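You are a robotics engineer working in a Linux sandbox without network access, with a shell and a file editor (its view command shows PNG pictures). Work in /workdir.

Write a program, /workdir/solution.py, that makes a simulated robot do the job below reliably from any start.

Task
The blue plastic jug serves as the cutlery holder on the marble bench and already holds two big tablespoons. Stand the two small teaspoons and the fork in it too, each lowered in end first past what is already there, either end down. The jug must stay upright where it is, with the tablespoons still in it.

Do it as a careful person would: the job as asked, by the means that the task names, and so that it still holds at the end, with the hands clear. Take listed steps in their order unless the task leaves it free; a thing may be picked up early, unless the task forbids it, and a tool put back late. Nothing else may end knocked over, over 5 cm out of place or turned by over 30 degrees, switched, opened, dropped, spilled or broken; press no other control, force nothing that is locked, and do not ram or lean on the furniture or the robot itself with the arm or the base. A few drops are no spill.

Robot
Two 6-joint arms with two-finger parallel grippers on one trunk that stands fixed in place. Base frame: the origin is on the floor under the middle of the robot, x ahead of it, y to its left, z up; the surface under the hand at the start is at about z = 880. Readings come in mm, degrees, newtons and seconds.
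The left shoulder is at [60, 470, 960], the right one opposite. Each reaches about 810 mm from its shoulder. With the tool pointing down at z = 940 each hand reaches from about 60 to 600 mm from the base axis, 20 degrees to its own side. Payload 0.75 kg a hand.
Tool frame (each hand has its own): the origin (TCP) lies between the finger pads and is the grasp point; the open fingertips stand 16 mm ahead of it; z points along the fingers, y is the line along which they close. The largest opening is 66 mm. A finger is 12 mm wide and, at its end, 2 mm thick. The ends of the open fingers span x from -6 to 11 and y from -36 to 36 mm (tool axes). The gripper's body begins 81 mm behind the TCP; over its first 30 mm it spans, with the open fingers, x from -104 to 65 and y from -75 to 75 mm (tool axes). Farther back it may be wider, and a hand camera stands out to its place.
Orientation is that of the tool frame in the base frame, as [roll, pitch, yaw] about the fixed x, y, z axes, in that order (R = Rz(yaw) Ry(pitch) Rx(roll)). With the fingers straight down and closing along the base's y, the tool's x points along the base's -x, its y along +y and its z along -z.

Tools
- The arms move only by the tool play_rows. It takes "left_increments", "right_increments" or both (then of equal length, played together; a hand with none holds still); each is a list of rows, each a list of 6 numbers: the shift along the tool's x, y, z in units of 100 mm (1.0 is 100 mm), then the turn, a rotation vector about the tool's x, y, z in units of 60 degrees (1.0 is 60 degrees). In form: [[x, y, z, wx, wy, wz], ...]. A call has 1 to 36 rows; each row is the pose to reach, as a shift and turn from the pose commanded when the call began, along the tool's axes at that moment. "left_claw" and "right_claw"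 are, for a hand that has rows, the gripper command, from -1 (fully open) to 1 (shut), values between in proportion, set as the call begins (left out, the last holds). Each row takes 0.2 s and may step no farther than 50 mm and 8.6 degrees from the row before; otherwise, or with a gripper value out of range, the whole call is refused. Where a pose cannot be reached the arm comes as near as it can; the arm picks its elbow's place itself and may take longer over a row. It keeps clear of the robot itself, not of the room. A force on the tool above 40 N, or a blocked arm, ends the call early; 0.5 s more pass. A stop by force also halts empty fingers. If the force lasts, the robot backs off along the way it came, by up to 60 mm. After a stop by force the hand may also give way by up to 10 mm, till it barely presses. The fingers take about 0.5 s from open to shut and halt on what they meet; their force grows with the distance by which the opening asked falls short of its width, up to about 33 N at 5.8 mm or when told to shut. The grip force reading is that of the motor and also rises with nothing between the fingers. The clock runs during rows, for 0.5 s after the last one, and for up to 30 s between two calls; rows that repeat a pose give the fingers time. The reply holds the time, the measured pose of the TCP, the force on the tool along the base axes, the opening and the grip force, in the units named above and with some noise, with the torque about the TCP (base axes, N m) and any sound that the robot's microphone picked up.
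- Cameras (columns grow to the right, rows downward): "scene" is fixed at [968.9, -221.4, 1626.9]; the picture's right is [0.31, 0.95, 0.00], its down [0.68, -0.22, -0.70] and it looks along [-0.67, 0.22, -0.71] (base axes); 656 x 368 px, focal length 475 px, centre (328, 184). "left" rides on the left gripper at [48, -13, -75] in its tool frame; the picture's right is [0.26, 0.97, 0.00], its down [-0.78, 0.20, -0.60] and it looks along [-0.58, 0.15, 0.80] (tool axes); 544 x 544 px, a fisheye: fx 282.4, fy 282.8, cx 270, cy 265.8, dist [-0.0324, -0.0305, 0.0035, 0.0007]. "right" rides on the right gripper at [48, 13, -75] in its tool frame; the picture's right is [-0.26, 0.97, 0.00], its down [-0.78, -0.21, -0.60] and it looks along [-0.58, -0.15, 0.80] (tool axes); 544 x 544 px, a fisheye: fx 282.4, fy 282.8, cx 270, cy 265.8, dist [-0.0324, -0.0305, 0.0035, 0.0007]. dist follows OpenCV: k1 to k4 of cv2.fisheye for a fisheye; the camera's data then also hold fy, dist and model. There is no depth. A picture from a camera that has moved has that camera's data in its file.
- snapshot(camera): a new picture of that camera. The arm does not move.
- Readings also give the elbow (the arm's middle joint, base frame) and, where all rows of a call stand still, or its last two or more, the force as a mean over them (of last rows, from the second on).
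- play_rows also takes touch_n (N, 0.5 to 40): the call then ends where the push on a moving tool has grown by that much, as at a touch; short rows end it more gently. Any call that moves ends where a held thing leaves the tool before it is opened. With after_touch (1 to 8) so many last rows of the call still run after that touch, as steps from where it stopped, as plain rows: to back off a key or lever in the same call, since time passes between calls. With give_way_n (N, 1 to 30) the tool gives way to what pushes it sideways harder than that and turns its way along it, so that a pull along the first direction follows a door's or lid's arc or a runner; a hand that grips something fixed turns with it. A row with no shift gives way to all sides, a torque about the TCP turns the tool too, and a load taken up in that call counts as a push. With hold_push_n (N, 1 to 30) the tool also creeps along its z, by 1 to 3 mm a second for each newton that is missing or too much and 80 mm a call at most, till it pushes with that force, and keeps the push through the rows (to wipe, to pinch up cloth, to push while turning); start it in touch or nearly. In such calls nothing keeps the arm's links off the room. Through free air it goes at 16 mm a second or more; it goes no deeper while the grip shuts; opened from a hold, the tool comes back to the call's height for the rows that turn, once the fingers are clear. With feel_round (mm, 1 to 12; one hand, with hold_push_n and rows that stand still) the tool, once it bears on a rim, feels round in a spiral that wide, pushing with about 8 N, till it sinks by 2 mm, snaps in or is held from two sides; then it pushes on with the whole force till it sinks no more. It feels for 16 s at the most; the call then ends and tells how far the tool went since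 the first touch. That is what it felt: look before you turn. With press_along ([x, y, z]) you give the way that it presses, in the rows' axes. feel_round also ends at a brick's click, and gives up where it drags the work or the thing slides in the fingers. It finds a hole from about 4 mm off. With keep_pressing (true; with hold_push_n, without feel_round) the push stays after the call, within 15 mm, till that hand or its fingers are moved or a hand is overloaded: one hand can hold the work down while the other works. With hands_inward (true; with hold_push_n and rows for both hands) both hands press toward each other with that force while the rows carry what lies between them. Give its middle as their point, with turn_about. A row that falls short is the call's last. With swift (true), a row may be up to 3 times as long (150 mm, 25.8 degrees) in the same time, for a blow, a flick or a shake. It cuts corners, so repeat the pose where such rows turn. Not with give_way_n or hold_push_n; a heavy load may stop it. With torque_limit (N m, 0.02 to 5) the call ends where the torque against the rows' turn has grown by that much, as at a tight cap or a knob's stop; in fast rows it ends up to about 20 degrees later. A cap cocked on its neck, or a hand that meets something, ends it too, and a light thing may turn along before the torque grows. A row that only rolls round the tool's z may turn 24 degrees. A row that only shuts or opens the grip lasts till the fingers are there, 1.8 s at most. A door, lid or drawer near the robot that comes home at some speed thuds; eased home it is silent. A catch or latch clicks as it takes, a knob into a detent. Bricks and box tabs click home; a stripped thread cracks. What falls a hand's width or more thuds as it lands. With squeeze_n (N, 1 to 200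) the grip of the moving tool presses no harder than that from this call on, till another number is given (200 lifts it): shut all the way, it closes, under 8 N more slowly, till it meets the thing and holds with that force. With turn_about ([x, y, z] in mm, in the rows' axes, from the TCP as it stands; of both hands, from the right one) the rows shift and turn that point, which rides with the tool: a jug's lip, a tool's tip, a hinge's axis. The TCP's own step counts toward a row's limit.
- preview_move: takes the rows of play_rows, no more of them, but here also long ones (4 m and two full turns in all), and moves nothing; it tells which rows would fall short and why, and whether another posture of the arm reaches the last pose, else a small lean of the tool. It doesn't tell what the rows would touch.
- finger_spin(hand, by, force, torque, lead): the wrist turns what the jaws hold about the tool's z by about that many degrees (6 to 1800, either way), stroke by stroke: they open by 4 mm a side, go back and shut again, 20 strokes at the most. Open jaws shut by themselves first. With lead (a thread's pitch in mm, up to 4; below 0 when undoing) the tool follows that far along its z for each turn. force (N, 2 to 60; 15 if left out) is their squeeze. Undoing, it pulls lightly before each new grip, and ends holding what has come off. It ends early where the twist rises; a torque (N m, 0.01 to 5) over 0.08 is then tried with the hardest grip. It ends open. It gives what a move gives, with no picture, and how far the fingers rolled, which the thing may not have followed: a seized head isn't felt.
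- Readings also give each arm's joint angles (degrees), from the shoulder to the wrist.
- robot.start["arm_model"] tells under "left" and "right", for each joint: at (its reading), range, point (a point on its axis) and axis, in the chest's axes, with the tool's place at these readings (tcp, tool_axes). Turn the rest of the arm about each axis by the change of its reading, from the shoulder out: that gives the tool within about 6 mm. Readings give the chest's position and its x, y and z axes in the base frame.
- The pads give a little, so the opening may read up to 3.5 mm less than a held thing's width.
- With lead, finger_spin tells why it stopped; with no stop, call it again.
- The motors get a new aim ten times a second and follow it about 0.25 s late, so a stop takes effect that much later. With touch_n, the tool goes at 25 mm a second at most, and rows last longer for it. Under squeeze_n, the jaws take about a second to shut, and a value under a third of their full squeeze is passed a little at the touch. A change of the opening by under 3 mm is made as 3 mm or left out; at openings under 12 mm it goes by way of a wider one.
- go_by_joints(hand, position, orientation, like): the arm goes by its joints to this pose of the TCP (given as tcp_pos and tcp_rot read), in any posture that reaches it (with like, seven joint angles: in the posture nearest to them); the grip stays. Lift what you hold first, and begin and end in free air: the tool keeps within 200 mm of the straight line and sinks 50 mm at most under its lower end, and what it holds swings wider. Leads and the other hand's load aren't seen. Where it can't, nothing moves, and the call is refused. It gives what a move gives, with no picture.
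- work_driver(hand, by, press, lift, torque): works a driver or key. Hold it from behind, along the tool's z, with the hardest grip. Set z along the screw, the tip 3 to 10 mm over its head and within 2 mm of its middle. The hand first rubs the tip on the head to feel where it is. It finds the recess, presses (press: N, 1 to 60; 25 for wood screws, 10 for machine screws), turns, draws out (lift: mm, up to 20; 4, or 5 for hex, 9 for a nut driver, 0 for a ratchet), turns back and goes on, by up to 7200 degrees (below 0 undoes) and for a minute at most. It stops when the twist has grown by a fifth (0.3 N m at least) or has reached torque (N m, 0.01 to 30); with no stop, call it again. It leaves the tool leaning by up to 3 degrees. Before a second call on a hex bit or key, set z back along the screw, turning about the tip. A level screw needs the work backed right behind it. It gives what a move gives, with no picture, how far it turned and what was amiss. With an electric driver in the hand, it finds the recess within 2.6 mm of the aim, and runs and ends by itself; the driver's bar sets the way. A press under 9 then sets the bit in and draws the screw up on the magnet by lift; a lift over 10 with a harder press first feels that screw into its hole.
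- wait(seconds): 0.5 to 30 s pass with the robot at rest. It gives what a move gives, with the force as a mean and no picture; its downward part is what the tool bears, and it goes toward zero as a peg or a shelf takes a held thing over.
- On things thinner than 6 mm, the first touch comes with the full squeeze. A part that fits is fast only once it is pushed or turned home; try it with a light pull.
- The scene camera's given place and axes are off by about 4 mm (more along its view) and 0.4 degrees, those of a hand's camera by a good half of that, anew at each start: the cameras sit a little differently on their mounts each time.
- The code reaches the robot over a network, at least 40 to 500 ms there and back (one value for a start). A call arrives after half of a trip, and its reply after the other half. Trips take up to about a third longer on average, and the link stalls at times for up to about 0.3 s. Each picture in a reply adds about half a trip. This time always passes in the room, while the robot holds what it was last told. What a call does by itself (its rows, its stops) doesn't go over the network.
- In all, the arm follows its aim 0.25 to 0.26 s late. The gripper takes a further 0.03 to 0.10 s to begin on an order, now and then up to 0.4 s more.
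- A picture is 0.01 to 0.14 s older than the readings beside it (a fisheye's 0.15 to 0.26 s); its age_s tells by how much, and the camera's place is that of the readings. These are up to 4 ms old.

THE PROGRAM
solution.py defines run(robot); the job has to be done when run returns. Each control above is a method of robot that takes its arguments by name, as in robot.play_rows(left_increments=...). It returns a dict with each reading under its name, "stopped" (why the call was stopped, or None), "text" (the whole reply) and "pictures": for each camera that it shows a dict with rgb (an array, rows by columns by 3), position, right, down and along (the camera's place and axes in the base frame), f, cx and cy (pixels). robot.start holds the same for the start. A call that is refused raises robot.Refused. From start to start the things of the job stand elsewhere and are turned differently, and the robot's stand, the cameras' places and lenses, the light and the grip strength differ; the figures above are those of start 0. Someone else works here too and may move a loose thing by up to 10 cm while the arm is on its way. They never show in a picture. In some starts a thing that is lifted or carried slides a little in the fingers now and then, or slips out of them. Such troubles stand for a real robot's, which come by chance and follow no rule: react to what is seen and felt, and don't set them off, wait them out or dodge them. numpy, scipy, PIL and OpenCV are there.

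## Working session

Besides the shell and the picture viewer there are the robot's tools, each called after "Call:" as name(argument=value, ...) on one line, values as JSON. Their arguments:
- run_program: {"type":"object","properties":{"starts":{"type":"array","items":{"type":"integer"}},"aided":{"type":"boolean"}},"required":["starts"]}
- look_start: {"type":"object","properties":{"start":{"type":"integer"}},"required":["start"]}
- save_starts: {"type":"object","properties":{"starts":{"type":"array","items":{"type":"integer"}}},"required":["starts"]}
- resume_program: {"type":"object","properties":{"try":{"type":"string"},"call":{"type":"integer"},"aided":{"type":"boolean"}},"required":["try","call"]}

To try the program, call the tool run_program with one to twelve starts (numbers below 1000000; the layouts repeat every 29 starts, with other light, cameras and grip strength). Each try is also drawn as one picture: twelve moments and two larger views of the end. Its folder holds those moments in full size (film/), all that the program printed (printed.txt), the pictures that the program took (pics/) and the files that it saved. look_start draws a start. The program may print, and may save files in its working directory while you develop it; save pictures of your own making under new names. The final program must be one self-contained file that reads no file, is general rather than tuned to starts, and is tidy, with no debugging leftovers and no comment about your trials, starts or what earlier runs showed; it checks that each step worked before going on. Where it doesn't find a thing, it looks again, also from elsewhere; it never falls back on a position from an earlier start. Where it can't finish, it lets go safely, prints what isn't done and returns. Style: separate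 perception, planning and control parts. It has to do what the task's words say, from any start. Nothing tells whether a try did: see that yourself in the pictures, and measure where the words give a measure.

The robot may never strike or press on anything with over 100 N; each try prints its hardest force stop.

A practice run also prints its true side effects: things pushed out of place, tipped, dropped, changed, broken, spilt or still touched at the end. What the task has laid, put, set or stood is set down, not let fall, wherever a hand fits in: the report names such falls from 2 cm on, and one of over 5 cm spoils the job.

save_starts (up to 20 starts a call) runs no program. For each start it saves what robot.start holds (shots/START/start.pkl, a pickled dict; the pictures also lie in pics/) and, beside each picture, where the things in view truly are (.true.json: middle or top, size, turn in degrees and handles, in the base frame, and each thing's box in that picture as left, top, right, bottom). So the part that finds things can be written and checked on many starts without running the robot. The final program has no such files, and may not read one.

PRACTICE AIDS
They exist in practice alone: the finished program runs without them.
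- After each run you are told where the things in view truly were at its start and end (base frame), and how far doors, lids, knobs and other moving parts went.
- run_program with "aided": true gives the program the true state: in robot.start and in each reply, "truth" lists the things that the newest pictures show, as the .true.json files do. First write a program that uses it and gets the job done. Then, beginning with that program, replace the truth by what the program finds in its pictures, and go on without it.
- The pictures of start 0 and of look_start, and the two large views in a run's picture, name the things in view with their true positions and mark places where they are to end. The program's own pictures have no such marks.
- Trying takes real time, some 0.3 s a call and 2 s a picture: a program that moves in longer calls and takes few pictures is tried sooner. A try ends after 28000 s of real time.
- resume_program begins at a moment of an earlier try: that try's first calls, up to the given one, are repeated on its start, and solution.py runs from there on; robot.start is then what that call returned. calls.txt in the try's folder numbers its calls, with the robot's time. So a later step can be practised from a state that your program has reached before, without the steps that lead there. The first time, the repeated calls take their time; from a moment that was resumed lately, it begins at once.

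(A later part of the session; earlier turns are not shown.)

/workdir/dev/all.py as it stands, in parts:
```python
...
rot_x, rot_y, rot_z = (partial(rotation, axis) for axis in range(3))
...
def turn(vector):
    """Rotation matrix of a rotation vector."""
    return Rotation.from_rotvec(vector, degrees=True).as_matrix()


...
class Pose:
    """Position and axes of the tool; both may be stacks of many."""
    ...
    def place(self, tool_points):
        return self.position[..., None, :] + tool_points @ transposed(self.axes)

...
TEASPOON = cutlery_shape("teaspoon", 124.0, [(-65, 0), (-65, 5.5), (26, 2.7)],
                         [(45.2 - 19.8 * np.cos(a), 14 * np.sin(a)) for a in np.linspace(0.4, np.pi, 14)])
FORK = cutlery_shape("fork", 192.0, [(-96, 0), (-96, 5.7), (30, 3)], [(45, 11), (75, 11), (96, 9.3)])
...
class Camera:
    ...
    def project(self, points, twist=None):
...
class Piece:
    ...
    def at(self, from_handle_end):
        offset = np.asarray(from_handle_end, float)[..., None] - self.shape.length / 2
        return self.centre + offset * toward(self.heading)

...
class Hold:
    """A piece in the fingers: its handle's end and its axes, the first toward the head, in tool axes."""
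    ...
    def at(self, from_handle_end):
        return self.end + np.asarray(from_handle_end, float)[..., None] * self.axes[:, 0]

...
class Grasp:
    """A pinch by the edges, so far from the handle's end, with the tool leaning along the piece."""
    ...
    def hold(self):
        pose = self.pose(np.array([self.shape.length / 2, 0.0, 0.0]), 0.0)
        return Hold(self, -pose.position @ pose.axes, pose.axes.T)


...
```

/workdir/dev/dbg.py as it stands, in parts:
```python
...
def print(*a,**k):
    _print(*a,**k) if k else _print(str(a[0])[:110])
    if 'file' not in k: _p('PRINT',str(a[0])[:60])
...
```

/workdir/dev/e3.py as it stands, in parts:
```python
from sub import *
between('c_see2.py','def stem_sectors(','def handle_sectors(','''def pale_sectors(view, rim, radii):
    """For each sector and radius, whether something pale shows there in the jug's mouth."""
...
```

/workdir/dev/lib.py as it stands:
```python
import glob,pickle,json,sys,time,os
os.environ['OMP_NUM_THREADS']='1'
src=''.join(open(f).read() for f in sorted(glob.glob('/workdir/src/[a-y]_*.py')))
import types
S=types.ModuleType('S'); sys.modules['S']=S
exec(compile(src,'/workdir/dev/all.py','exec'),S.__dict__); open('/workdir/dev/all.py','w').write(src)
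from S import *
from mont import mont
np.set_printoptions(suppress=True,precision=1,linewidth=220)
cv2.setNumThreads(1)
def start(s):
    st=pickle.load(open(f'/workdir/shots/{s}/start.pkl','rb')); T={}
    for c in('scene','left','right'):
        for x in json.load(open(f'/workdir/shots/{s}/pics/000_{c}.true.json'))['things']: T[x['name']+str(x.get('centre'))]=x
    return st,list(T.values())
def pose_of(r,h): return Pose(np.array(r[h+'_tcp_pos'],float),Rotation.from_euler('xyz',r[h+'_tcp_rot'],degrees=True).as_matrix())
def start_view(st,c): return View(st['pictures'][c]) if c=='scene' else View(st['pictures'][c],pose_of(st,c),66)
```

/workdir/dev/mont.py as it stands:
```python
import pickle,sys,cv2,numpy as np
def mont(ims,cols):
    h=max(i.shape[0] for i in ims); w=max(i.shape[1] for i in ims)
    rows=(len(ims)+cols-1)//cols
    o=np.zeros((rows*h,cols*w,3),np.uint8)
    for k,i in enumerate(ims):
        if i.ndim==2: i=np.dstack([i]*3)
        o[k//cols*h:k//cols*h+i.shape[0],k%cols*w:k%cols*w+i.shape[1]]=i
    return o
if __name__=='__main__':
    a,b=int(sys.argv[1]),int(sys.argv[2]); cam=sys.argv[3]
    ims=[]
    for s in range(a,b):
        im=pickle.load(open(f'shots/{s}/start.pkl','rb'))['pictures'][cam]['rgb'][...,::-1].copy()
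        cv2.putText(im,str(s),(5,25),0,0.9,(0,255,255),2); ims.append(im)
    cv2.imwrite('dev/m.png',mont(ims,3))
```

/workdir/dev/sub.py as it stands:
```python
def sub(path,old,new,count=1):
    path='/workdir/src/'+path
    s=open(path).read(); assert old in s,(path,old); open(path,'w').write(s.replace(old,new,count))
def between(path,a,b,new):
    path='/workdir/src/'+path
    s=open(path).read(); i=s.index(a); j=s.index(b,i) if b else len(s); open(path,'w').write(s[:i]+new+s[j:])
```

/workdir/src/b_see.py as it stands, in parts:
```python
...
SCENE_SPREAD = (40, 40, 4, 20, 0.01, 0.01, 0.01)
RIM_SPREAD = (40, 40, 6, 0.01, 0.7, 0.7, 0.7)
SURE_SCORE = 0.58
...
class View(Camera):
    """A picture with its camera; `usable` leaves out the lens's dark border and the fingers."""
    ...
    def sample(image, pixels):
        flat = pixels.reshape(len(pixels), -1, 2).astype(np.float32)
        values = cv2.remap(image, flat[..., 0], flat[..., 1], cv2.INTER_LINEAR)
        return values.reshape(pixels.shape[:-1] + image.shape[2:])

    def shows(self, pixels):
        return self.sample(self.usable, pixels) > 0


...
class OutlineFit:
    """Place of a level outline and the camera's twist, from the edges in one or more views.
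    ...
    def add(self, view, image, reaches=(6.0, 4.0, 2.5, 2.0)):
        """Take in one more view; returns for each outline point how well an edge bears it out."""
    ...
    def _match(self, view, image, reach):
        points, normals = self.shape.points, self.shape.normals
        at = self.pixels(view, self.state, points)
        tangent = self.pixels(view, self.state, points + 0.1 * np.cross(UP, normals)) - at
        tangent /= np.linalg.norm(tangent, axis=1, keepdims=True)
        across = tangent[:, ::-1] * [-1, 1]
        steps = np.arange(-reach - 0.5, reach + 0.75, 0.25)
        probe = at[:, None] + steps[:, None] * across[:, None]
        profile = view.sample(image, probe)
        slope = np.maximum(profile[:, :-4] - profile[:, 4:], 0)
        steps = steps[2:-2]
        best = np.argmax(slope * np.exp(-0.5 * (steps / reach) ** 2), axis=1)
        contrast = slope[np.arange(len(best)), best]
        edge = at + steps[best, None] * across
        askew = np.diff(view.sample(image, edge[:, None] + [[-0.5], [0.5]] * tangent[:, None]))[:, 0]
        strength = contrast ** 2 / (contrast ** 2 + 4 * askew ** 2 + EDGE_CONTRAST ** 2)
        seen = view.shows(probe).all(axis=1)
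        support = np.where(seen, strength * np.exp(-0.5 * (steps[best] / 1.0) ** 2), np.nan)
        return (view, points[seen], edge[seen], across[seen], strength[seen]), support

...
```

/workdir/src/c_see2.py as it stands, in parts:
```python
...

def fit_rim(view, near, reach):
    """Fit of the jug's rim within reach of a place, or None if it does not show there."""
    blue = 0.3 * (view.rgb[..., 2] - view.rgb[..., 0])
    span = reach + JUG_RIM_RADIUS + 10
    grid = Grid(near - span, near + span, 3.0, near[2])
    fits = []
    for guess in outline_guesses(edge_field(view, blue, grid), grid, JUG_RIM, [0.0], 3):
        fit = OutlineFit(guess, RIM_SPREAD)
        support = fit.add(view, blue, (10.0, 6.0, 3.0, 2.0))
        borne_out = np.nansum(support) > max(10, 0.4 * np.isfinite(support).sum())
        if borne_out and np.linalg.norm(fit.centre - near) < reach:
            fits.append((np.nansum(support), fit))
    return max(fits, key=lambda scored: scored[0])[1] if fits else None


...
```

View /workdir/dev/m.png

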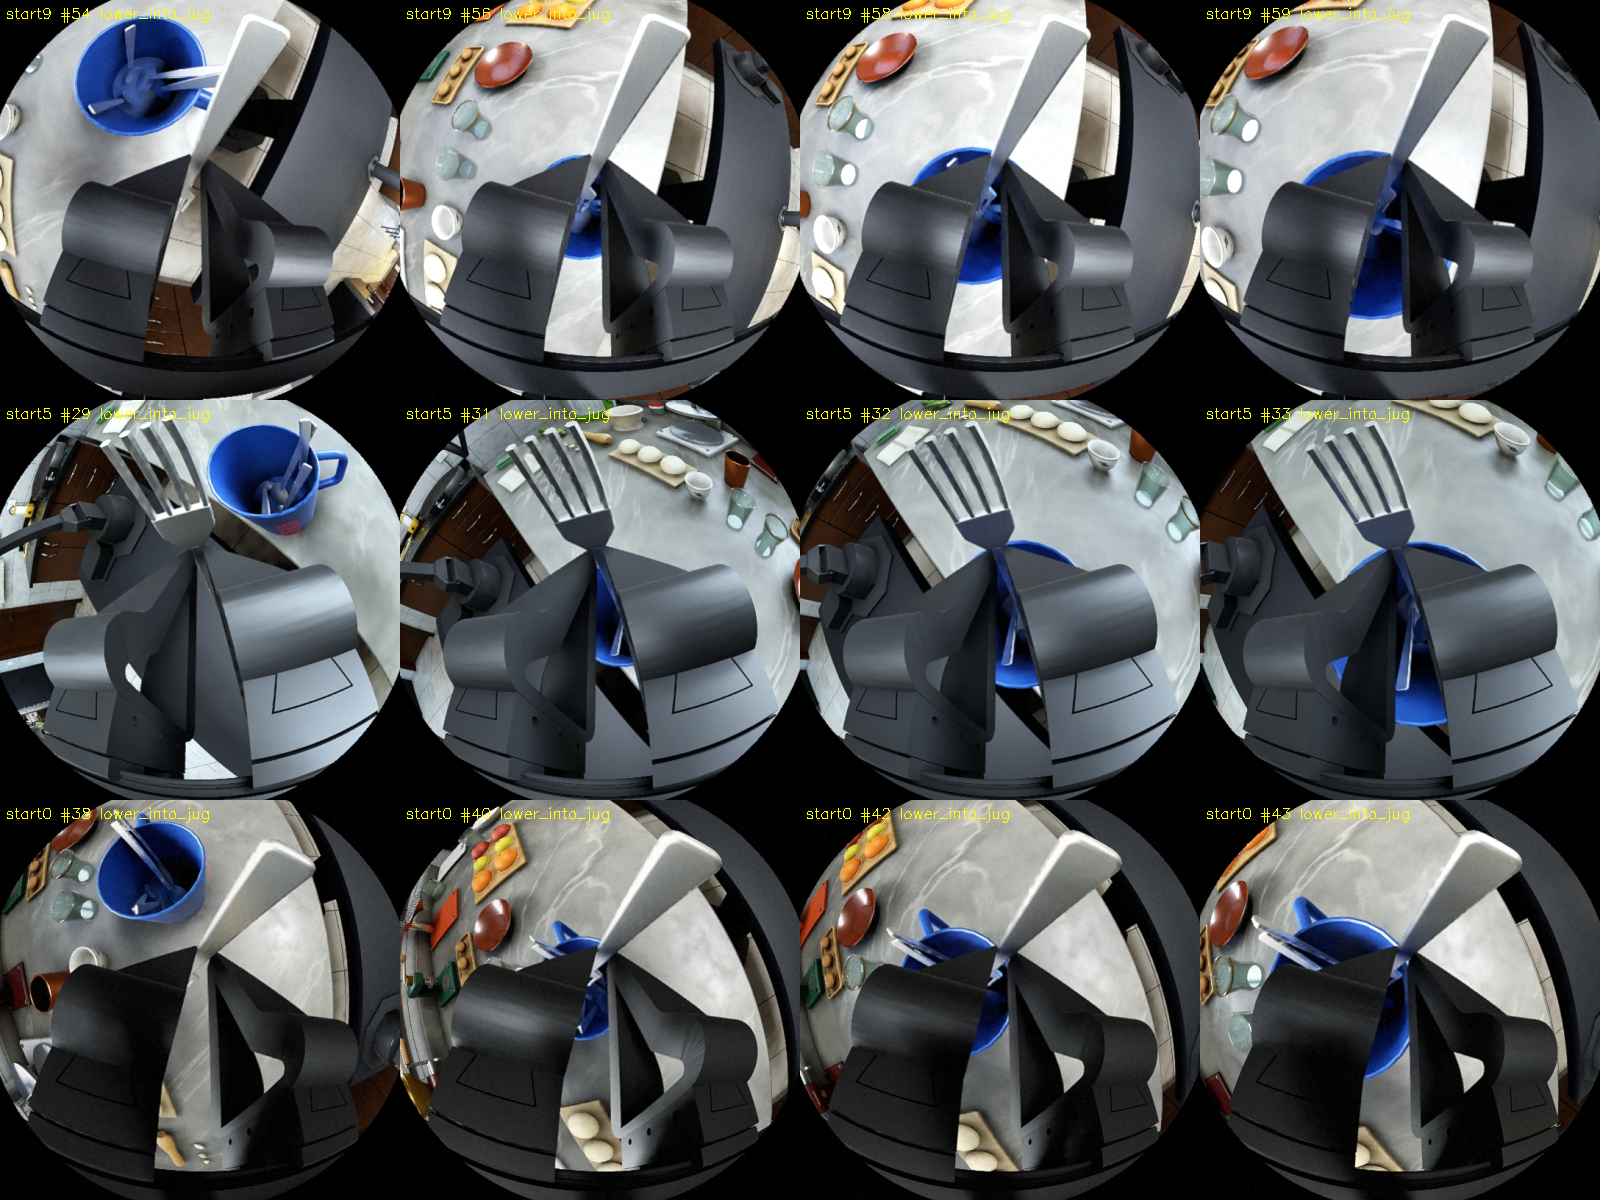

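```bash
cd /workdir/dev; cat > e4.py <<'E'
from sub import *
sub('b_see.py','''        profile = view.sample(image, probe)
        slope = np.maximum(profile[:, :-4] - profile[:, 4:], 0)
''','''        profile, shown = view.sample(image, probe), view.shows(probe)
        slope = np.maximum(profile[:, :-4] - profile[:, 4:], 0) * (shown[:, :-4] & shown[:, 4:])
''')
sub('b_see.py','''        seen = view.shows(probe).all(axis=1)
        support = np.where(seen, strength * np.exp(-0.5 * (steps[best] / 1.0) ** 2), np.nan)
''','''        seen = shown.mean(axis=1) > 0.4
        support = np.where(shown.all(axis=1), strength * np.exp(-0.5 * (steps[best] / 1.0) ** 2), np.nan)
''')
sub('b_see.py','RIM_SPREAD =','DESCENT_SPREAD = (8, 8, 7, 0.01, 2.5, 2.5, 0.7)\nRIM_SPREAD =')
sub('c_see2.py','''def fit_rim(view, near, reach):
    """Fit of the jug's rim within reach of a place, or None if it does not show there."""
    blue = 0.3 * (view.rgb[..., 2] - view.rgb[..., 0])
''','''def blue_excess(view):
    return 0.3 * (view.rgb[..., 2] - view.rgb[..., 0])


def fit_rim(view, near, reach):
    """Fit of the jug's rim within reach of a place, or None if it does not show there."""
    blue = blue_excess(view)
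''')
E
python3 e4.py; cat > t_desc.py <<'E'
from lib import *
ims=[]
for r in sys.argv[1:]:
    L=pickle.load(open(f'/workdir/runs/{r}/log.pkl','rb'))
    idx=[i for i,l in enumerate(L) if l['tag'] in('lower_into_jug','stand_in_jug')]
    groups=[]; 
    for i in idx:
        if groups and i-groups[-1][-1]<3: groups[-1].append(i)
        else: groups.append([i])
    for g in groups:
        if len(g)<4: continue
        V=[View(L[i]['pic'],Pose(*L[i]['pose']),L[i]['width']) for i in g]
        J=[x['top'] for l in L[:g[0]+1] for x in l['truth'] or [] if x['name']=='jug']
        J=np.r_[J[-1][:2],1010.] if J else np.r_[L[g[-1]]['pose'][0][:2],1010.]
        rim=fit_rim(V[0],J,60)
        if rim is None: continue
        fit=OutlineFit(rim.piece,DESCENT_SPREAD); out=f'{r[2:]} #{g[0]} look {rim.centre-J}'
        for v in V[1:]:
            s=fit.add(v,blue_excess(v),(24.,12.,6.,3.,2.)); out+=f' | {fit.centre-J} {fit.twist[:2]} {np.nansum(s):.0f}/{np.isfinite(s).sum()}'
        # true direction of the piece against the twisted model
        l=L[g[-1]+1]
        if 'grasp' in l:
            n,fe,le,sp,ro=l['grasp']; h=Grasp(TEASPOON if n=='teaspoon' else FORK,fe,le,sp,ro).hold(); A=turn(fit.twist)@l['pose'][1]@h.axes
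            c=l['pose'][0]; t=min([t for t in l['truth'] if t['name']==n],key=lambda t:np.linalg.norm(np.array(t['centre'])-c+[0,0,40]),default=None)
            if t: out+=f" {n[0]} dtilt {t['tilt']-np.degrees(np.arccos(A[2,2])):.1f}"
        print(out)
E
python3 t_desc.py 016_start0 016_start5 016_start9 016_start2 013_start5 013_start0 013_start9
```

```text
6_start0 #6 look [ 4.7 -4.7  2.7] | [2.  2.9 2.8] [-2.  -0.1] 13/23 | [ 0.1 -2.   0.9] [-3.4  0.8] 21/31 | [ 1.  -0.9  0.1] [-2.9  0.3] 28/41 t dtilt 2.0
6_start0 #18 look [ 6.  -1.3  2.9] | [ 3.   0.3 -1.3] [-1.6 -0.6] 27/46 | [-0.7 -1.8  0.3] [-2.7  0.7] 38/52 | [ 0.6 -1.5  0.2] [-2.6  0. ] 40/55 t dtilt 4.2
6_start0 #38 look [-5.6 -3.6 -1.1] | [ 0.7 -4.8  0.1] [0.  1.8] 17/36 | [-1.7 -6.1 -0.5] [-0.6  2.7] 25/48 | [-4.6 -4.3 -2.3] [0.3 4.2] 27/47 f dtilt 0.6
6_start5 #6 look [-5.5 -4.   6. ] | [-5.8 -4.   6.3] [ 0.5 -0.3] 30/49 | [-2.5 -0.7  7. ] [ 1.7 -1.7] 29/43 | [-2.4 -1.4  6.7] [ 1.4 -1.7] 28/44 t dtilt 6.6
6_start5 #18 look [-0.6  2.2 -5.5] | [-3.6  4.1  0.3] [ 0.8 -0.4] 36/51 | [-0.6  3.8  1.2] [ 0.6 -1.8] 37/49 | [-2.   2.9  2.3] [ 0.2 -1.1] 34/47 t dtilt 9.1
6_start5 #29 look [ 5.  -0.4 -3.4] | [ 3.9 -0.9 -3.3] [ 0.1 -0.2] 8/10 | [ 3.5 -0.5 -0.3] [0.2 0. ] 16/19 | [ 2.5  0.3 -0.3] [0.6 0.5] 13/17 f dtilt -3.6
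6_start9 #13 look [-16.1  -0.7 -11.9] | [-13.5  -0.7  -9.5] [-0.   0.6] 38/52 | [-4.1  6.  -9.7] [ 2.7 -3.2] 33/48 | [-3.4  7.1 -9.1] [ 3.2 -3.6] 33/49 t dtilt 2.8
6_start9 #31 look [ -7.6   2.4 -19.1] | [ -7.3   1.1 -12.7] [ 1.8 -0.7] 36/45 | [ -2.9   3.6 -13. ] [ 2.8 -2.5] 39/49 | [ -3.1   3.9 -12.6] [ 3.  -2.4] 36/49 t dtilt 3.9
6_start9 #54 look [-6.3  2.  -0.4] | [-7.4 -0.7 -0.7] [ 0.7 -0.2] 12/15 | [-3.4  0.6  2.3] [ 1.3 -1.1] 11/15 | [-1.4  1.5  2. ] [ 1.6 -1.9] 10/13 f dtilt -6.7
6_start2 #21 look [ 2.3 -3.   1.2] | [-1.2 -4.6  2.6] [ 0.5 -0.6] 7/17 | [-3.9 -4.2  1.8] [0.7 0.5] 31/48 | [-3.5 -4.7  1.4] [0.4 0.3] 24/37
6_start2 #49 look [ 5.5 -3.5 -8.5] | [  9.8  -6.5 -12. ] [1.4 0.7] 11/15 | [  0.6  -6.5 -10.7] [1.8 4.1] 9/15 | [ 2.2 -2.9 -8.2] [3.4 3.5] 18/26 f dtilt -0.0
3_start5 #6 look [-6.1 -4.1  6.4] | [-6.5 -3.1  4.9] [ 0.2 -0.2] 29/49 | [-3.1 -1.1  6.6] [ 0.8 -1.6] 26/46 | [-3.3 -0.7  6.2] [ 1.  -1.5] 26/47 t dtilt 3.5
3_start5 #19 look [-4.6 -6.1  6.7] | [-3.8 -5.6  5. ] [-0.   0.2] 29/42 | [-1.4 -2.5  5.8] [ 1.1 -0.6] 37/47 | [-0.6 -1.9  6.3] [ 1.4 -1.1] 35/44 t dtilt 0.9
3_start5 #60 look [ 8.9  1.1 -3.4] | [ 5.3 -0.7 -0.9] [-0.1 -0.6] 10/13 | [ 3.  -0.8  0.7] [0.2 0.5] 13/17 | [0.8 1.3 1.7] [1.1 1.5] 10/12 f dtilt -1.4
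3_start0 #6 look [ 2.7 -4.5  1.1] | [ 3.5  1.1 -0.6] [-1.4  0.2] 12/20 | [ 2.1 -1.6  0.2] [-2.5  0.8] 27/41 | [0.9 0.2 0.3] [-1.5  1.5] 30/45 t dtilt 6.5
3_start0 #19 look [ 3.6 -4.2  1.5] | [ 1.6  0.1 -0.9] [-1.7 -0.1] 32/48 | [-0.  -0.9 -3.3] [-2.   0.9] 35/47 | [ 0.4 -0.6 -0.3] [-2.2  0.1] 33/48 t dtilt 2.6
3_start0 #101 look [-0.9 -3.7 -1.9] | [ 3.6 -2.2 -1.6] [-0.4  1.2] 9/17 | [ 1.8 -3.1 -0.5] [-0.6  1.7] 31/57 | [ 2.8 -2.2 -0.2] [-0.1  1.1] 25/42 f dtilt -11.6
3_start9 #23 look [-14.1   2.4 -16.5] | [-12.4   0.9 -10.8] [0.7 0.3] 22/38 | [ -5.7   7.1 -11.9] [ 3.3 -2.3] 35/52 | [ -4.3   7.6 -11.5] [ 3.5 -3.1] 35/53 t dtilt 2.5
3_start9 #47 look [-3.8  2.4  4.6] | [-5.6 -0.7  4.3] [ 0.8 -0.5] 12/18 | [0.8 4.3 1.5] [ 2.2 -2.5] 20/26 | [2.1 4.7 1.8] [ 2.4 -3.2] 36/45 t dtilt -19.4
```

```bash
cd /workdir/dev; cat > t_piv.py <<'E'
from lib import *
a=np.linspace(0,2*np.pi,20,endpoint=False)
RZ=float(os.environ.get('RZ',2.5))
BOWL=np.concatenate([np.c_[105+19.5*k*np.cos(a),14*k*np.sin(a),np.full(20,RZ-6*(1-k*k))] for k in (1,.75,.4)])
def turned(h,d,y):
    p=h.at(h.grasp.from_end); R=rot_y(d)@rot_x(y)
    return Hold(h.grasp,p+R@(h.end-p),R@h.axes)
def sil(v,P,h):
    px=v.project(P.place(h.end+BOWL@h.axes.T)); return cv2.convexHull(np.round(px*8).astype(np.int32))
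def search(v,P,h):
    red=v.rgb[...,0]; best=[]
    for d in np.arange(-8,17,1.):
        for y in np.arange(-5,5.1,1.):
            m=np.zeros(red.shape,np.uint8); hull=sil(v,P,turned(h,d,y))
            cv2.polylines(m,[hull],True,1,6,shift=3); cv2.fillConvexPoly(m,hull,2,shift=3); m*=v.usable
            i,o=red[m==2],red[m==1]
            if len(i)>25 and len(o)>25: best.append(((i.mean()-o.mean())*min(1,(len(i)/90)**.5),d,y))
    return sorted(best)[::-1]
ims=[]
for r in sys.argv[1:]:
    L=pickle.load(open(f'/workdir/runs/{r}/log.pkl','rb'))
    for i,l in enumerate(L):
        if 'grasp' in l and l['grasp'][0]=='teaspoon' and L[i-1]['tag'] in('lower_into_jug','stand_in_jug') and L[i-2].get('tag')=='check' and L[i-3]['tag']=='take':
            n,fe,le,sp,ro=l['grasp']; h=Grasp(TEASPOON,fe,le,sp,ro).hold(); P=Pose(*l['pose']); v=View(l['pic'],P,l['width'])
            t=time.time(); B=search(v,P,h); s,d,y=B[0]; other=max([b[0] for b in B if abs(b[1]-d)>3])
            im=l['pic']['rgb'][...,::-1].copy(); im[v.usable==0]//=2; k=4
            im=cv2.resize((255*(im[195:290,225:290]/255.)**.75).astype(np.uint8),None,fx=k,fy=k,interpolation=cv2.INTER_CUBIC)
            for hh,c in((h,(0,0,255)),(turned(h,d,y),(0,255,0))): cv2.polylines(im,[((sil(v,P,hh)/8-[225,195]+.5)*k).astype(np.int32)],True,c,1)
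            cv2.putText(im,f"{r[2:]} #{i} d{d:.0f} y{y:.0f} {s:.0f}/{other:.0f}",(2,14),0,.45,(0,255,255),1); ims.append(im)
print(time.time()-t)
cv2.imwrite('m.png',mont(ims,6))
E
python3 t_piv.py 016_start0 016_start5 016_start9 016_start2 013_start5 013_start0 013_start9
```

```text
0.07646799087524414
```

View /workdir/dev/m.png

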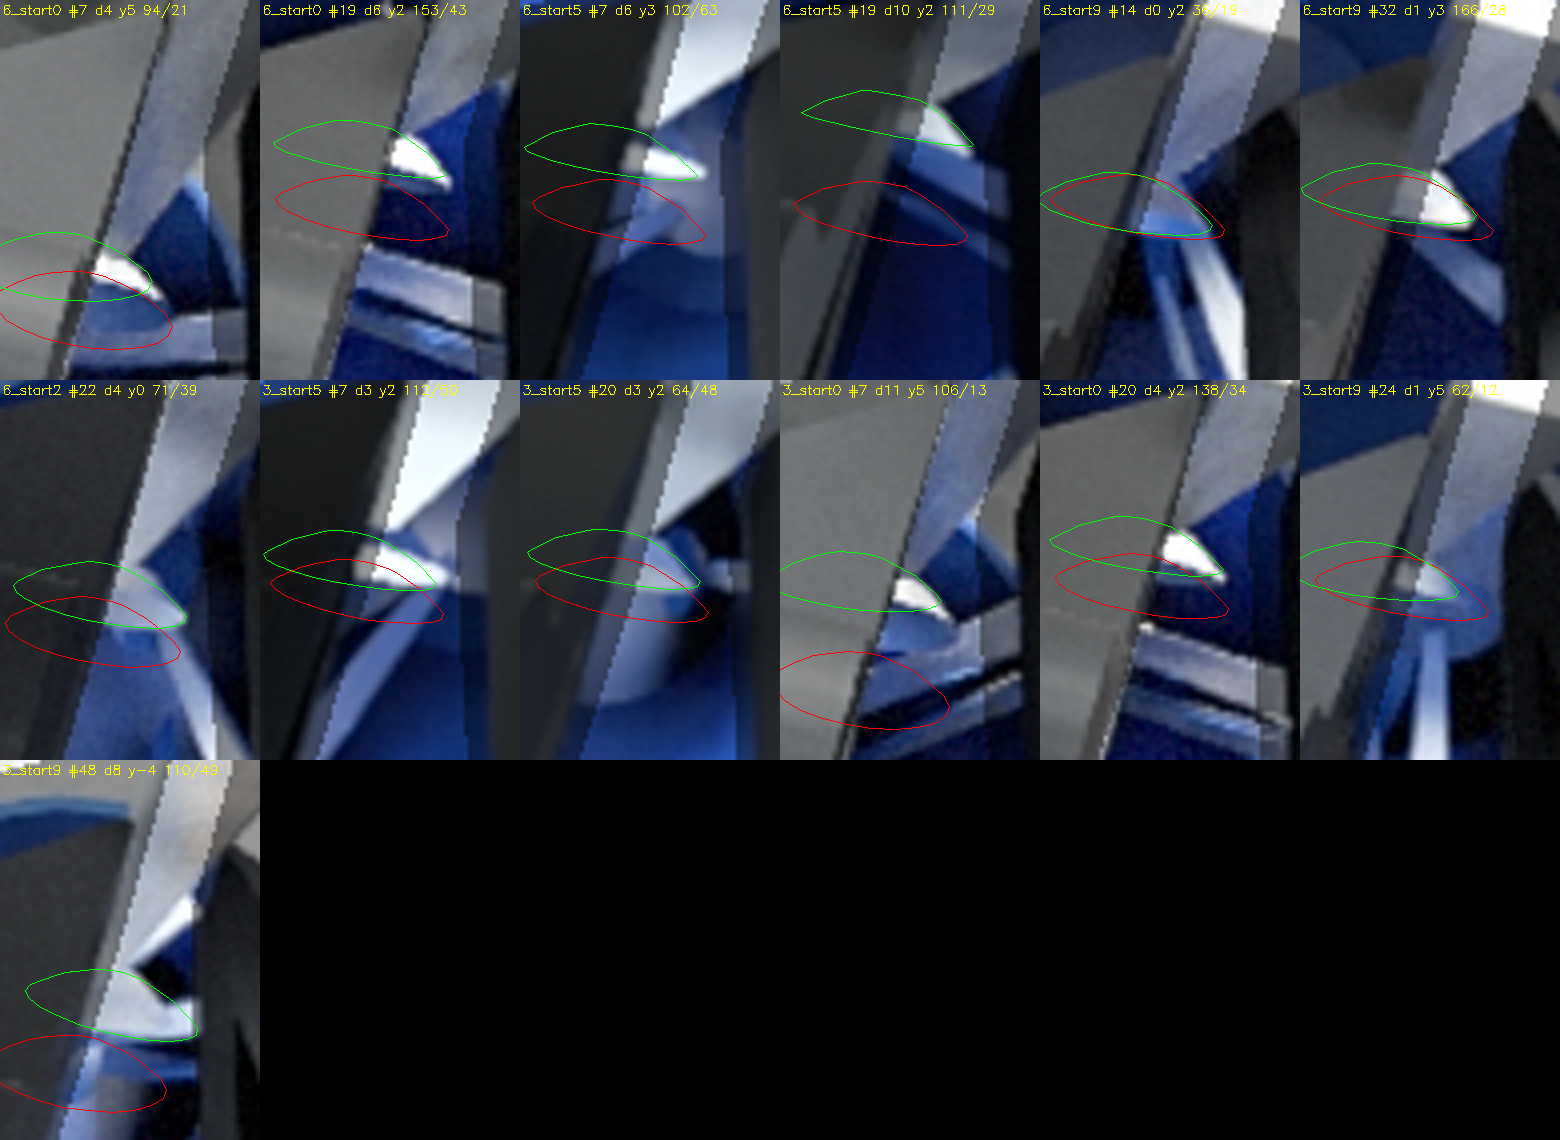

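```bash
cd /workdir; ls; ls src dev runs; wc -l src/*; cat src/a_head.py src/f_arm.py
```

```text
dev
pics
runs
shots
solution.py
src
start0
dev:
all.py
arm0.py
base.py
build.sh
cam.py
dbg.py
e1.py
e2.py
e3.py
e4.py
kin.py
lib.py
m.png
m1.png
m2.png
m4.png
m6.png
mont.py
o1.txt
o2.txt
show.py
sub.py
t_body.py
t_cal.py
t_desc.py
t_find.py
t_held.py
t_jug.py
t_jug2.py
t_mask.py
t_mask2.py
t_mask3.py
t_occ.py
t_occ2.py
t_piv.py
t_plan.py
t_plan2.py
t_plan3.py
t_plan4.py
t_rel.py
x1.py
x2.py

runs:
003_start0
004_start1
005_start1
006_start1
007_start1
008_start0
008_start2
009_start14
009_start15
009_start17
009_start21
009_start23
009_start25
009_start38
009_start7
010_start0
010_start17
010_start9
011_start5
012_start5
013_start0
013_start5
013_start9
014_start0
015_start0
016_start0
016_start2
016_start5
016_start9

src:
a_head.py
b_see.py
c_see2.py
d_room.py
f_arm.py
g_route.py
h_grasp.py
m_control.py
p_job.py
  162 src/a_head.py
  241 src/b_see.py
  109 src/c_see2.py
  143 src/d_room.py
  149 src/f_arm.py
   99 src/g_route.py
  203 src/h_grasp.py
  135 src/m_control.py
  256 src/p_job.py
 1497 total
"""Stand two teaspoons and a fork in the blue jug that holds the tablespoons.

A piece is pinched by the edges of its handle with the tool leaning along it, so that it sticks out
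ahead of the fingers.  It can then be hung end first and lowered to the jug's floor on the side
that is free.  A piece that cannot be taken that way where it lies is first laid down afresh.

Units are mm and degrees, in the base frame unless said otherwise.
"""
from collections import Counter
from dataclasses import dataclass, replace
from functools import lru_cache, partial
from itertools import product

import cv2
import numpy as np
from scipy.ndimage import distance_transform_edt, map_coordinates, maximum_filter1d
from scipy.optimize import least_squares
from scipy.spatial.transform import Rotation

UP = np.array([0.0, 0.0, 1.0])
BENCH_Z = 880.0
WORK_AREA = ((170.0, -620.0), (760.0, 640.0))
REACHED_AREA = ((190.0, -520.0), (700.0, 600.0))

JUG_HEIGHT = 130.0
JUG_RIM_RADIUS = 58.0
JUG_BASE_RADIUS = 47.0
JUG_WALL = 3.0
JUG_FLOOR = 4.0
JUG_HANDLE_REACH = 107.0
JUG_HANDLE = np.array([(64, 116), (73, 116), (82, 115), (91, 113), (99, 108), (100, 95), (100, 82), (100, 69),
                       (100, 56), (98, 43), (88, 38), (77, 36), (66, 34)], float)
TABLESPOON_LENGTH = 178.0
CLUTTER_HEIGHT = 90.0

# A finger's cross sections: z, its two ends along x, and its two faces, counted outward from the pad.
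FINGER = np.array([(16, -3, 11, 0, 2.5), (-38, -24, 22, 7, 24), (-45, -27, 28, 9, 30), (-55, -31, 30, 9, 33),
                   (-81, -24, 24, 9, 33)], float)


# ----------------------------------------------------------------------------------------------
# Geometry
# ----------------------------------------------------------------------------------------------

def rotation(axis, angle):
    """Rotation matrices about one coordinate axis, for an angle or an array of them."""
    angle = np.radians(angle)
    a, b = (axis + 1) % 3, (axis + 2) % 3
    matrix = np.zeros(np.shape(angle) + (3, 3))
    matrix[..., axis, axis] = 1.0
    matrix[..., a, a] = matrix[..., b, b] = np.cos(angle)
    matrix[..., b, a], matrix[..., a, b] = np.sin(angle), -np.sin(angle)
    return matrix


rot_x, rot_y, rot_z = (partial(rotation, axis) for axis in range(3))


def transposed(matrix):
    return np.swapaxes(matrix, -1, -2)


def combinations(*values):
    """Every combination of the given values, as one flat array for each."""
    return [part.ravel().astype(float) for part in np.meshgrid(*values, indexing="ij")]


def turn(vector):
    """Rotation matrix of a rotation vector."""
    return Rotation.from_rotvec(vector, degrees=True).as_matrix()


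def turn_vector(matrix):
    return Rotation.from_matrix(matrix).as_rotvec(degrees=True)


def toward(heading):
    """Level unit vectors along the given headings."""
    angle = np.radians(heading)
    return np.stack([np.cos(angle), np.sin(angle), np.zeros_like(angle)], -1)


def heading_of(vector):
    return np.degrees(np.arctan2(vector[..., 1], vector[..., 0]))


def wrap(angle):
    return (angle + 180.0) % 360.0 - 180.0


def level_distance(a, b):
    return np.linalg.norm(np.asarray(a)[..., :2] - np.asarray(b)[..., :2], axis=-1)


@dataclass(frozen=True)
class Pose:
    """Position and axes of the tool; both may be stacks of many."""
    position: np.ndarray
    axes: np.ndarray

    def __getitem__(self, index):
        return Pose(self.position[index], self.axes[index])

    @staticmethod
    def putting(tool_point, at, axes):
        """The pose with these axes that has a point of the tool at a given place."""
        return Pose(at - axes @ np.asarray(tool_point, float), axes)

    def place(self, tool_points):
        return self.position[..., None, :] + tool_points @ transposed(self.axes)

    def shifted(self, by):
        return Pose(self.position + by, self.axes)

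    def untwisted(self, twist):
        """The pose to command so that a tool with this twist truly has this one."""
        return Pose(self.position, turn(twist).T @ self.axes)


def leaning_tool(heading, lean):
    """Tool axes with the fingers leaning from straight down toward a heading, camera behind them."""
    return rot_z(heading) @ rot_y(180.0 - np.asarray(lean))


def finger_corners(z, opening, side, pad=0.0):
    """The four corners of one finger's cross section, grown by pad, at places along the tool's z."""
    low, high, inner, outer = (np.interp(-z, -FINGER[:, 0], bound) for bound in FINGER[:, 1:].T)
    return np.stack([np.c_[x, side * (opening / 2 + out), z]
                     for x in (low - pad, high + pad) for out in (inner - pad, outer + pad)], 1)


@dataclass(frozen=True, eq=False)
class Shape:
    """Outline of a thing: points, their outward normals and the part that each belongs to."""
    name: str
    length: float
    solid_length: float
    points: np.ndarray
    normals: np.ndarray
    parts: np.ndarray


def cutlery_shape(name, solid_length, handle, head):
    """Outline of a flat piece from its half width along its length, handle end first."""
    x, half = np.array(handle + head, float).T
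    arc = np.r_[0, np.cumsum(np.hypot(np.diff(x), np.diff(half)))]
    at = np.arange(1.25, arc[-1], 2.5)
    side, ahead = (np.c_[np.interp(s, arc, x), np.interp(s, arc, half)] for s in (at, at + 0.1))
    normal = (ahead - side)[:, ::-1] * [-1, 1]
    normal /= np.linalg.norm(normal, axis=1, keepdims=True)
    part = np.where(side[:, 0] > handle[-1][0], 2, 0)
    points = np.c_[np.r_[side, side * [1, -1]], np.zeros(2 * len(side))]
    normals = np.c_[np.r_[normal, normal * [1, -1]], np.zeros(2 * len(side))]
    return Shape(name, x[-1] - x[0], solid_length, points, normals, np.r_[part, part + 1])


TEASPOON = cutlery_shape("teaspoon", 124.0, [(-65, 0), (-65, 5.5), (26, 2.7)],
                         [(45.2 - 19.8 * np.cos(a), 14 * np.sin(a)) for a in np.linspace(0.4, np.pi, 14)])
FORK = cutlery_shape("fork", 192.0, [(-96, 0), (-96, 5.7), (30, 3)], [(45, 11), (75, 11), (96, 9.3)])
PIECE_Z = 4.0
RIM_NORMALS = toward(np.arange(0.0, 360.0, 3.0))
JUG_RIM = Shape("rim", 2 * JUG_RIM_RADIUS, 0.0, JUG_RIM_RADIUS * RIM_NORMALS, RIM_NORMALS, np.zeros(120, int))


# ----------------------------------------------------------------------------------------------
# Planning
# ----------------------------------------------------------------------------------------------

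FULL_OPENING = 66.0
GRASP_OPENING = 36.0
ROLLED_OPENING = 16.0
RELEASE_OPENING = 26.0
END_GRIPS = {"teaspoon": [(19.0, 0.0)], "fork": [(68.0, 0.0), (118.0, 180.0)]}
LOOK_HEIGHTS = (100.0, 45.0)
CAMERA_FROM_TIP = np.array([44.0, 0.0, -91.0])
ENTRY_HEIGHT = 150.0
MIN_WRIST_BEND = 8.0
FINGERTIP_BALLS = 16


class Kinematics:
    """One arm's geometry.  Joint vectors leave out the idle third reading and may be stacks."""

    def __init__(self, start, hand):
        model = start["arm_model"][hand]
        points = np.array([*model["point"], model["tcp"]]) + start["chest position"]
        self.shoulder = points[1]
        self.sense = np.sign(model["axis"][0][2])
        self.limits = np.delete(np.array(model["range"], float), 2, axis=0)
        self.limits[4, 0] = MIN_WRIST_BEND
        links = np.diff(points[[1, 3, 5, -1]], axis=0)
        self.lengths = np.linalg.norm(links, axis=1)
        upper_arm = rot_z(-self.sense * model["at"][0]) @ links[0]
        self.crook = np.degrees(np.arctan2(upper_arm[0], upper_arm[2])) - model["at"][1]

    def chain(self, joints):
        """Elbow, wrist and the tool's pose."""
        q = np.moveaxis(joints, -1, 0)
        base = rot_z(self.sense * q[0])
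        forearm = base @ rot_y(q[1] + q[2])
        axes = forearm @ rot_z(self.sense * q[3]) @ rot_y(q[4]) @ rot_z(self.sense * q[5])
        elbow = self.shoulder + (base @ rot_y(q[1] + self.crook))[..., 2] * self.lengths[0]
        wrist = elbow + forearm[..., 2] * self.lengths[1]
        return elbow, wrist, Pose(wrist + axes[..., 2] * self.lengths[2], axes)

    def pose(self, joints):
        return self.chain(joints)[2]

    def solve(self, pose):
        """Joints for a pose with the elbow up and the wrist bent forward; NaN where out of reach."""
        upper, fore, hand = self.lengths
        wrist = pose.position - pose.axes[..., 2] * hand - self.shoulder
        cosine = (np.sum(wrist ** 2, axis=-1) - upper ** 2 - fore ** 2) / (2 * upper * fore)
        elbow = np.arccos(np.where(np.abs(cosine) <= 1, cosine, np.nan))
        pitch = (np.arctan2(np.hypot(wrist[..., 0], wrist[..., 1]), wrist[..., 2])
                 - np.arctan2(fore * np.sin(elbow), upper + fore * cosine))
        base, pitch, elbow = heading_of(wrist), np.degrees(pitch), np.degrees(elbow)
        rest = transposed(rot_z(base) @ rot_y(pitch + elbow)) @ pose.axes
        return np.stack([self.sense * base, pitch - self.crook, elbow + self.crook,
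                         self.sense * heading_of(rest[..., 2]),
                         np.degrees(np.arccos(np.clip(rest[..., 2, 2], -1, 1))),
                         self.sense * heading_of(rest[..., 2, :] * [-1, 1, 1])], -1)

    def slack(self, joints):
        """Degrees to the nearest joint limit, the stretched elbow or the straight wrist."""
        room = np.minimum(joints - self.limits[:, 0], self.limits[:, 1] - joints).min(axis=-1)
        return np.nan_to_num(np.minimum(room, joints[..., 2] - self.crook - 8.0), nan=-180.0)

    def line(self, start, goal, step):
        """Joints along the straight way between two poses."""
        swing = turn_vector(goal.axes @ start.axes.T)
        count = max(np.linalg.norm(goal.position - start.position) / step, np.linalg.norm(swing) / 4.0)
        share = np.linspace(0, 1, int(count) + 2)[1:, None]
        return self.solve(Pose(start.position + share * (goal.position - start.position),
                               turn(share * swing) @ start.axes))


def box_balls(low, high, radius):
    """Balls (centre, radius) that fill a box."""
    spans = [np.linspace(a + radius, b - radius, int(np.ceil((b - a) / (1.8 * radius) - 0.15)))
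             for a, b in zip(low, high)]
    centres = np.column_stack(combinations(*spans))
    return np.c_[centres, np.full(len(centres), radius * 1.15)]


@lru_cache
def gripper_balls(camera_side, opening):
    """The gripper as balls in tool axes, the fingertips first."""
    balls = []
    for z, side in product((14, 8, 1, -7, -16, -26, -37, -49, -62, -72), (-1, 1)):
        edges = finger_corners(np.array([z]), opening, side).reshape(2, 2, 3)
        radius = max(abs(edges[0, 1, 1] - edges[0, 0, 1]) / 2, 2.0)
        balls.extend(np.c_[edges.mean(axis=1) + [[radius, 0, 0], [-radius, 0, 0]], [1.15 * radius] * 2])
    return np.concatenate([balls, box_balls((-24, -75, -111), (24, 75, -81), 14),
                           box_balls((-110, -21, -143), (-56, 21, -97), 12),
                           box_balls((-60, -21, -115), (-24, 21, -86), 10),
                           box_balls((28, 13 * camera_side - 11, -112), (65, 13 * camera_side + 11, -75), 9),
                           [(0, 0, -130, 42), (-40, 0, -135, 28), (0, 0, -165, 42), (0, 0, -200, 48)]])


@dataclass
class Hold:
    """A piece in the fingers: its handle's end and its axes, the first toward the head, in tool axes."""
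    grasp: "Grasp"
    end: np.ndarray
    axes: np.ndarray

    @property
    def shape(self):
        return self.grasp.shape

    def at(self, from_handle_end):
        return self.end + np.asarray(from_handle_end, float)[..., None] * self.axes[:, 0]

    @property
    def foot(self):
        """The end that the fingers lean toward."""
        return self.at(0.0 if self.grasp.spin else self.shape.solid_length)

    def balls(self):
        """The piece as small balls round its outline."""
        outline = self.shape.points[::4] + [self.shape.length / 2, 0, 0]
        outline[:, 0] = np.minimum(outline[:, 0], self.shape.solid_length - 3)
        outline[:, 1] -= np.clip(outline[:, 1], -3, 3)
        return np.c_[self.end + outline @ self.axes.T, np.full(len(outline), 3.0)]


@dataclass
class Body:
    """An arm with its gripper at some opening and perhaps a piece in it."""
    kinematics: Kinematics
    camera: np.ndarray
    opening: float = FULL_OPENING
    hold: Hold = None

    def balls(self, joints):
        """Centres and radii of the balls that make up the hand, what it holds and the forearm."""
        elbow, wrist, pose = self.kinematics.chain(joints)
        hand = gripper_balls(np.sign(self.camera[1]), round(self.opening))
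        if self.hold is not None:
            hand = np.r_[hand, self.hold.balls()]
        forearm = wrist[..., None, :] + np.linspace(0, 1, 6)[:, None] * (elbow - wrist)[..., None, :]
        return np.concatenate([pose.place(hand[:, :3]), forearm], axis=-2), np.r_[hand[:, 3], [45.0] * 6]

    def gaps(self, joints, distance):
        """Each ball's gap to the things that a distance function describes."""
        centres, radii = self.balls(np.nan_to_num(joints))
        return distance(centres) - radii

    def clearance(self, joints, distance):
        return self.gaps(joints, distance).min(axis=-1)
```

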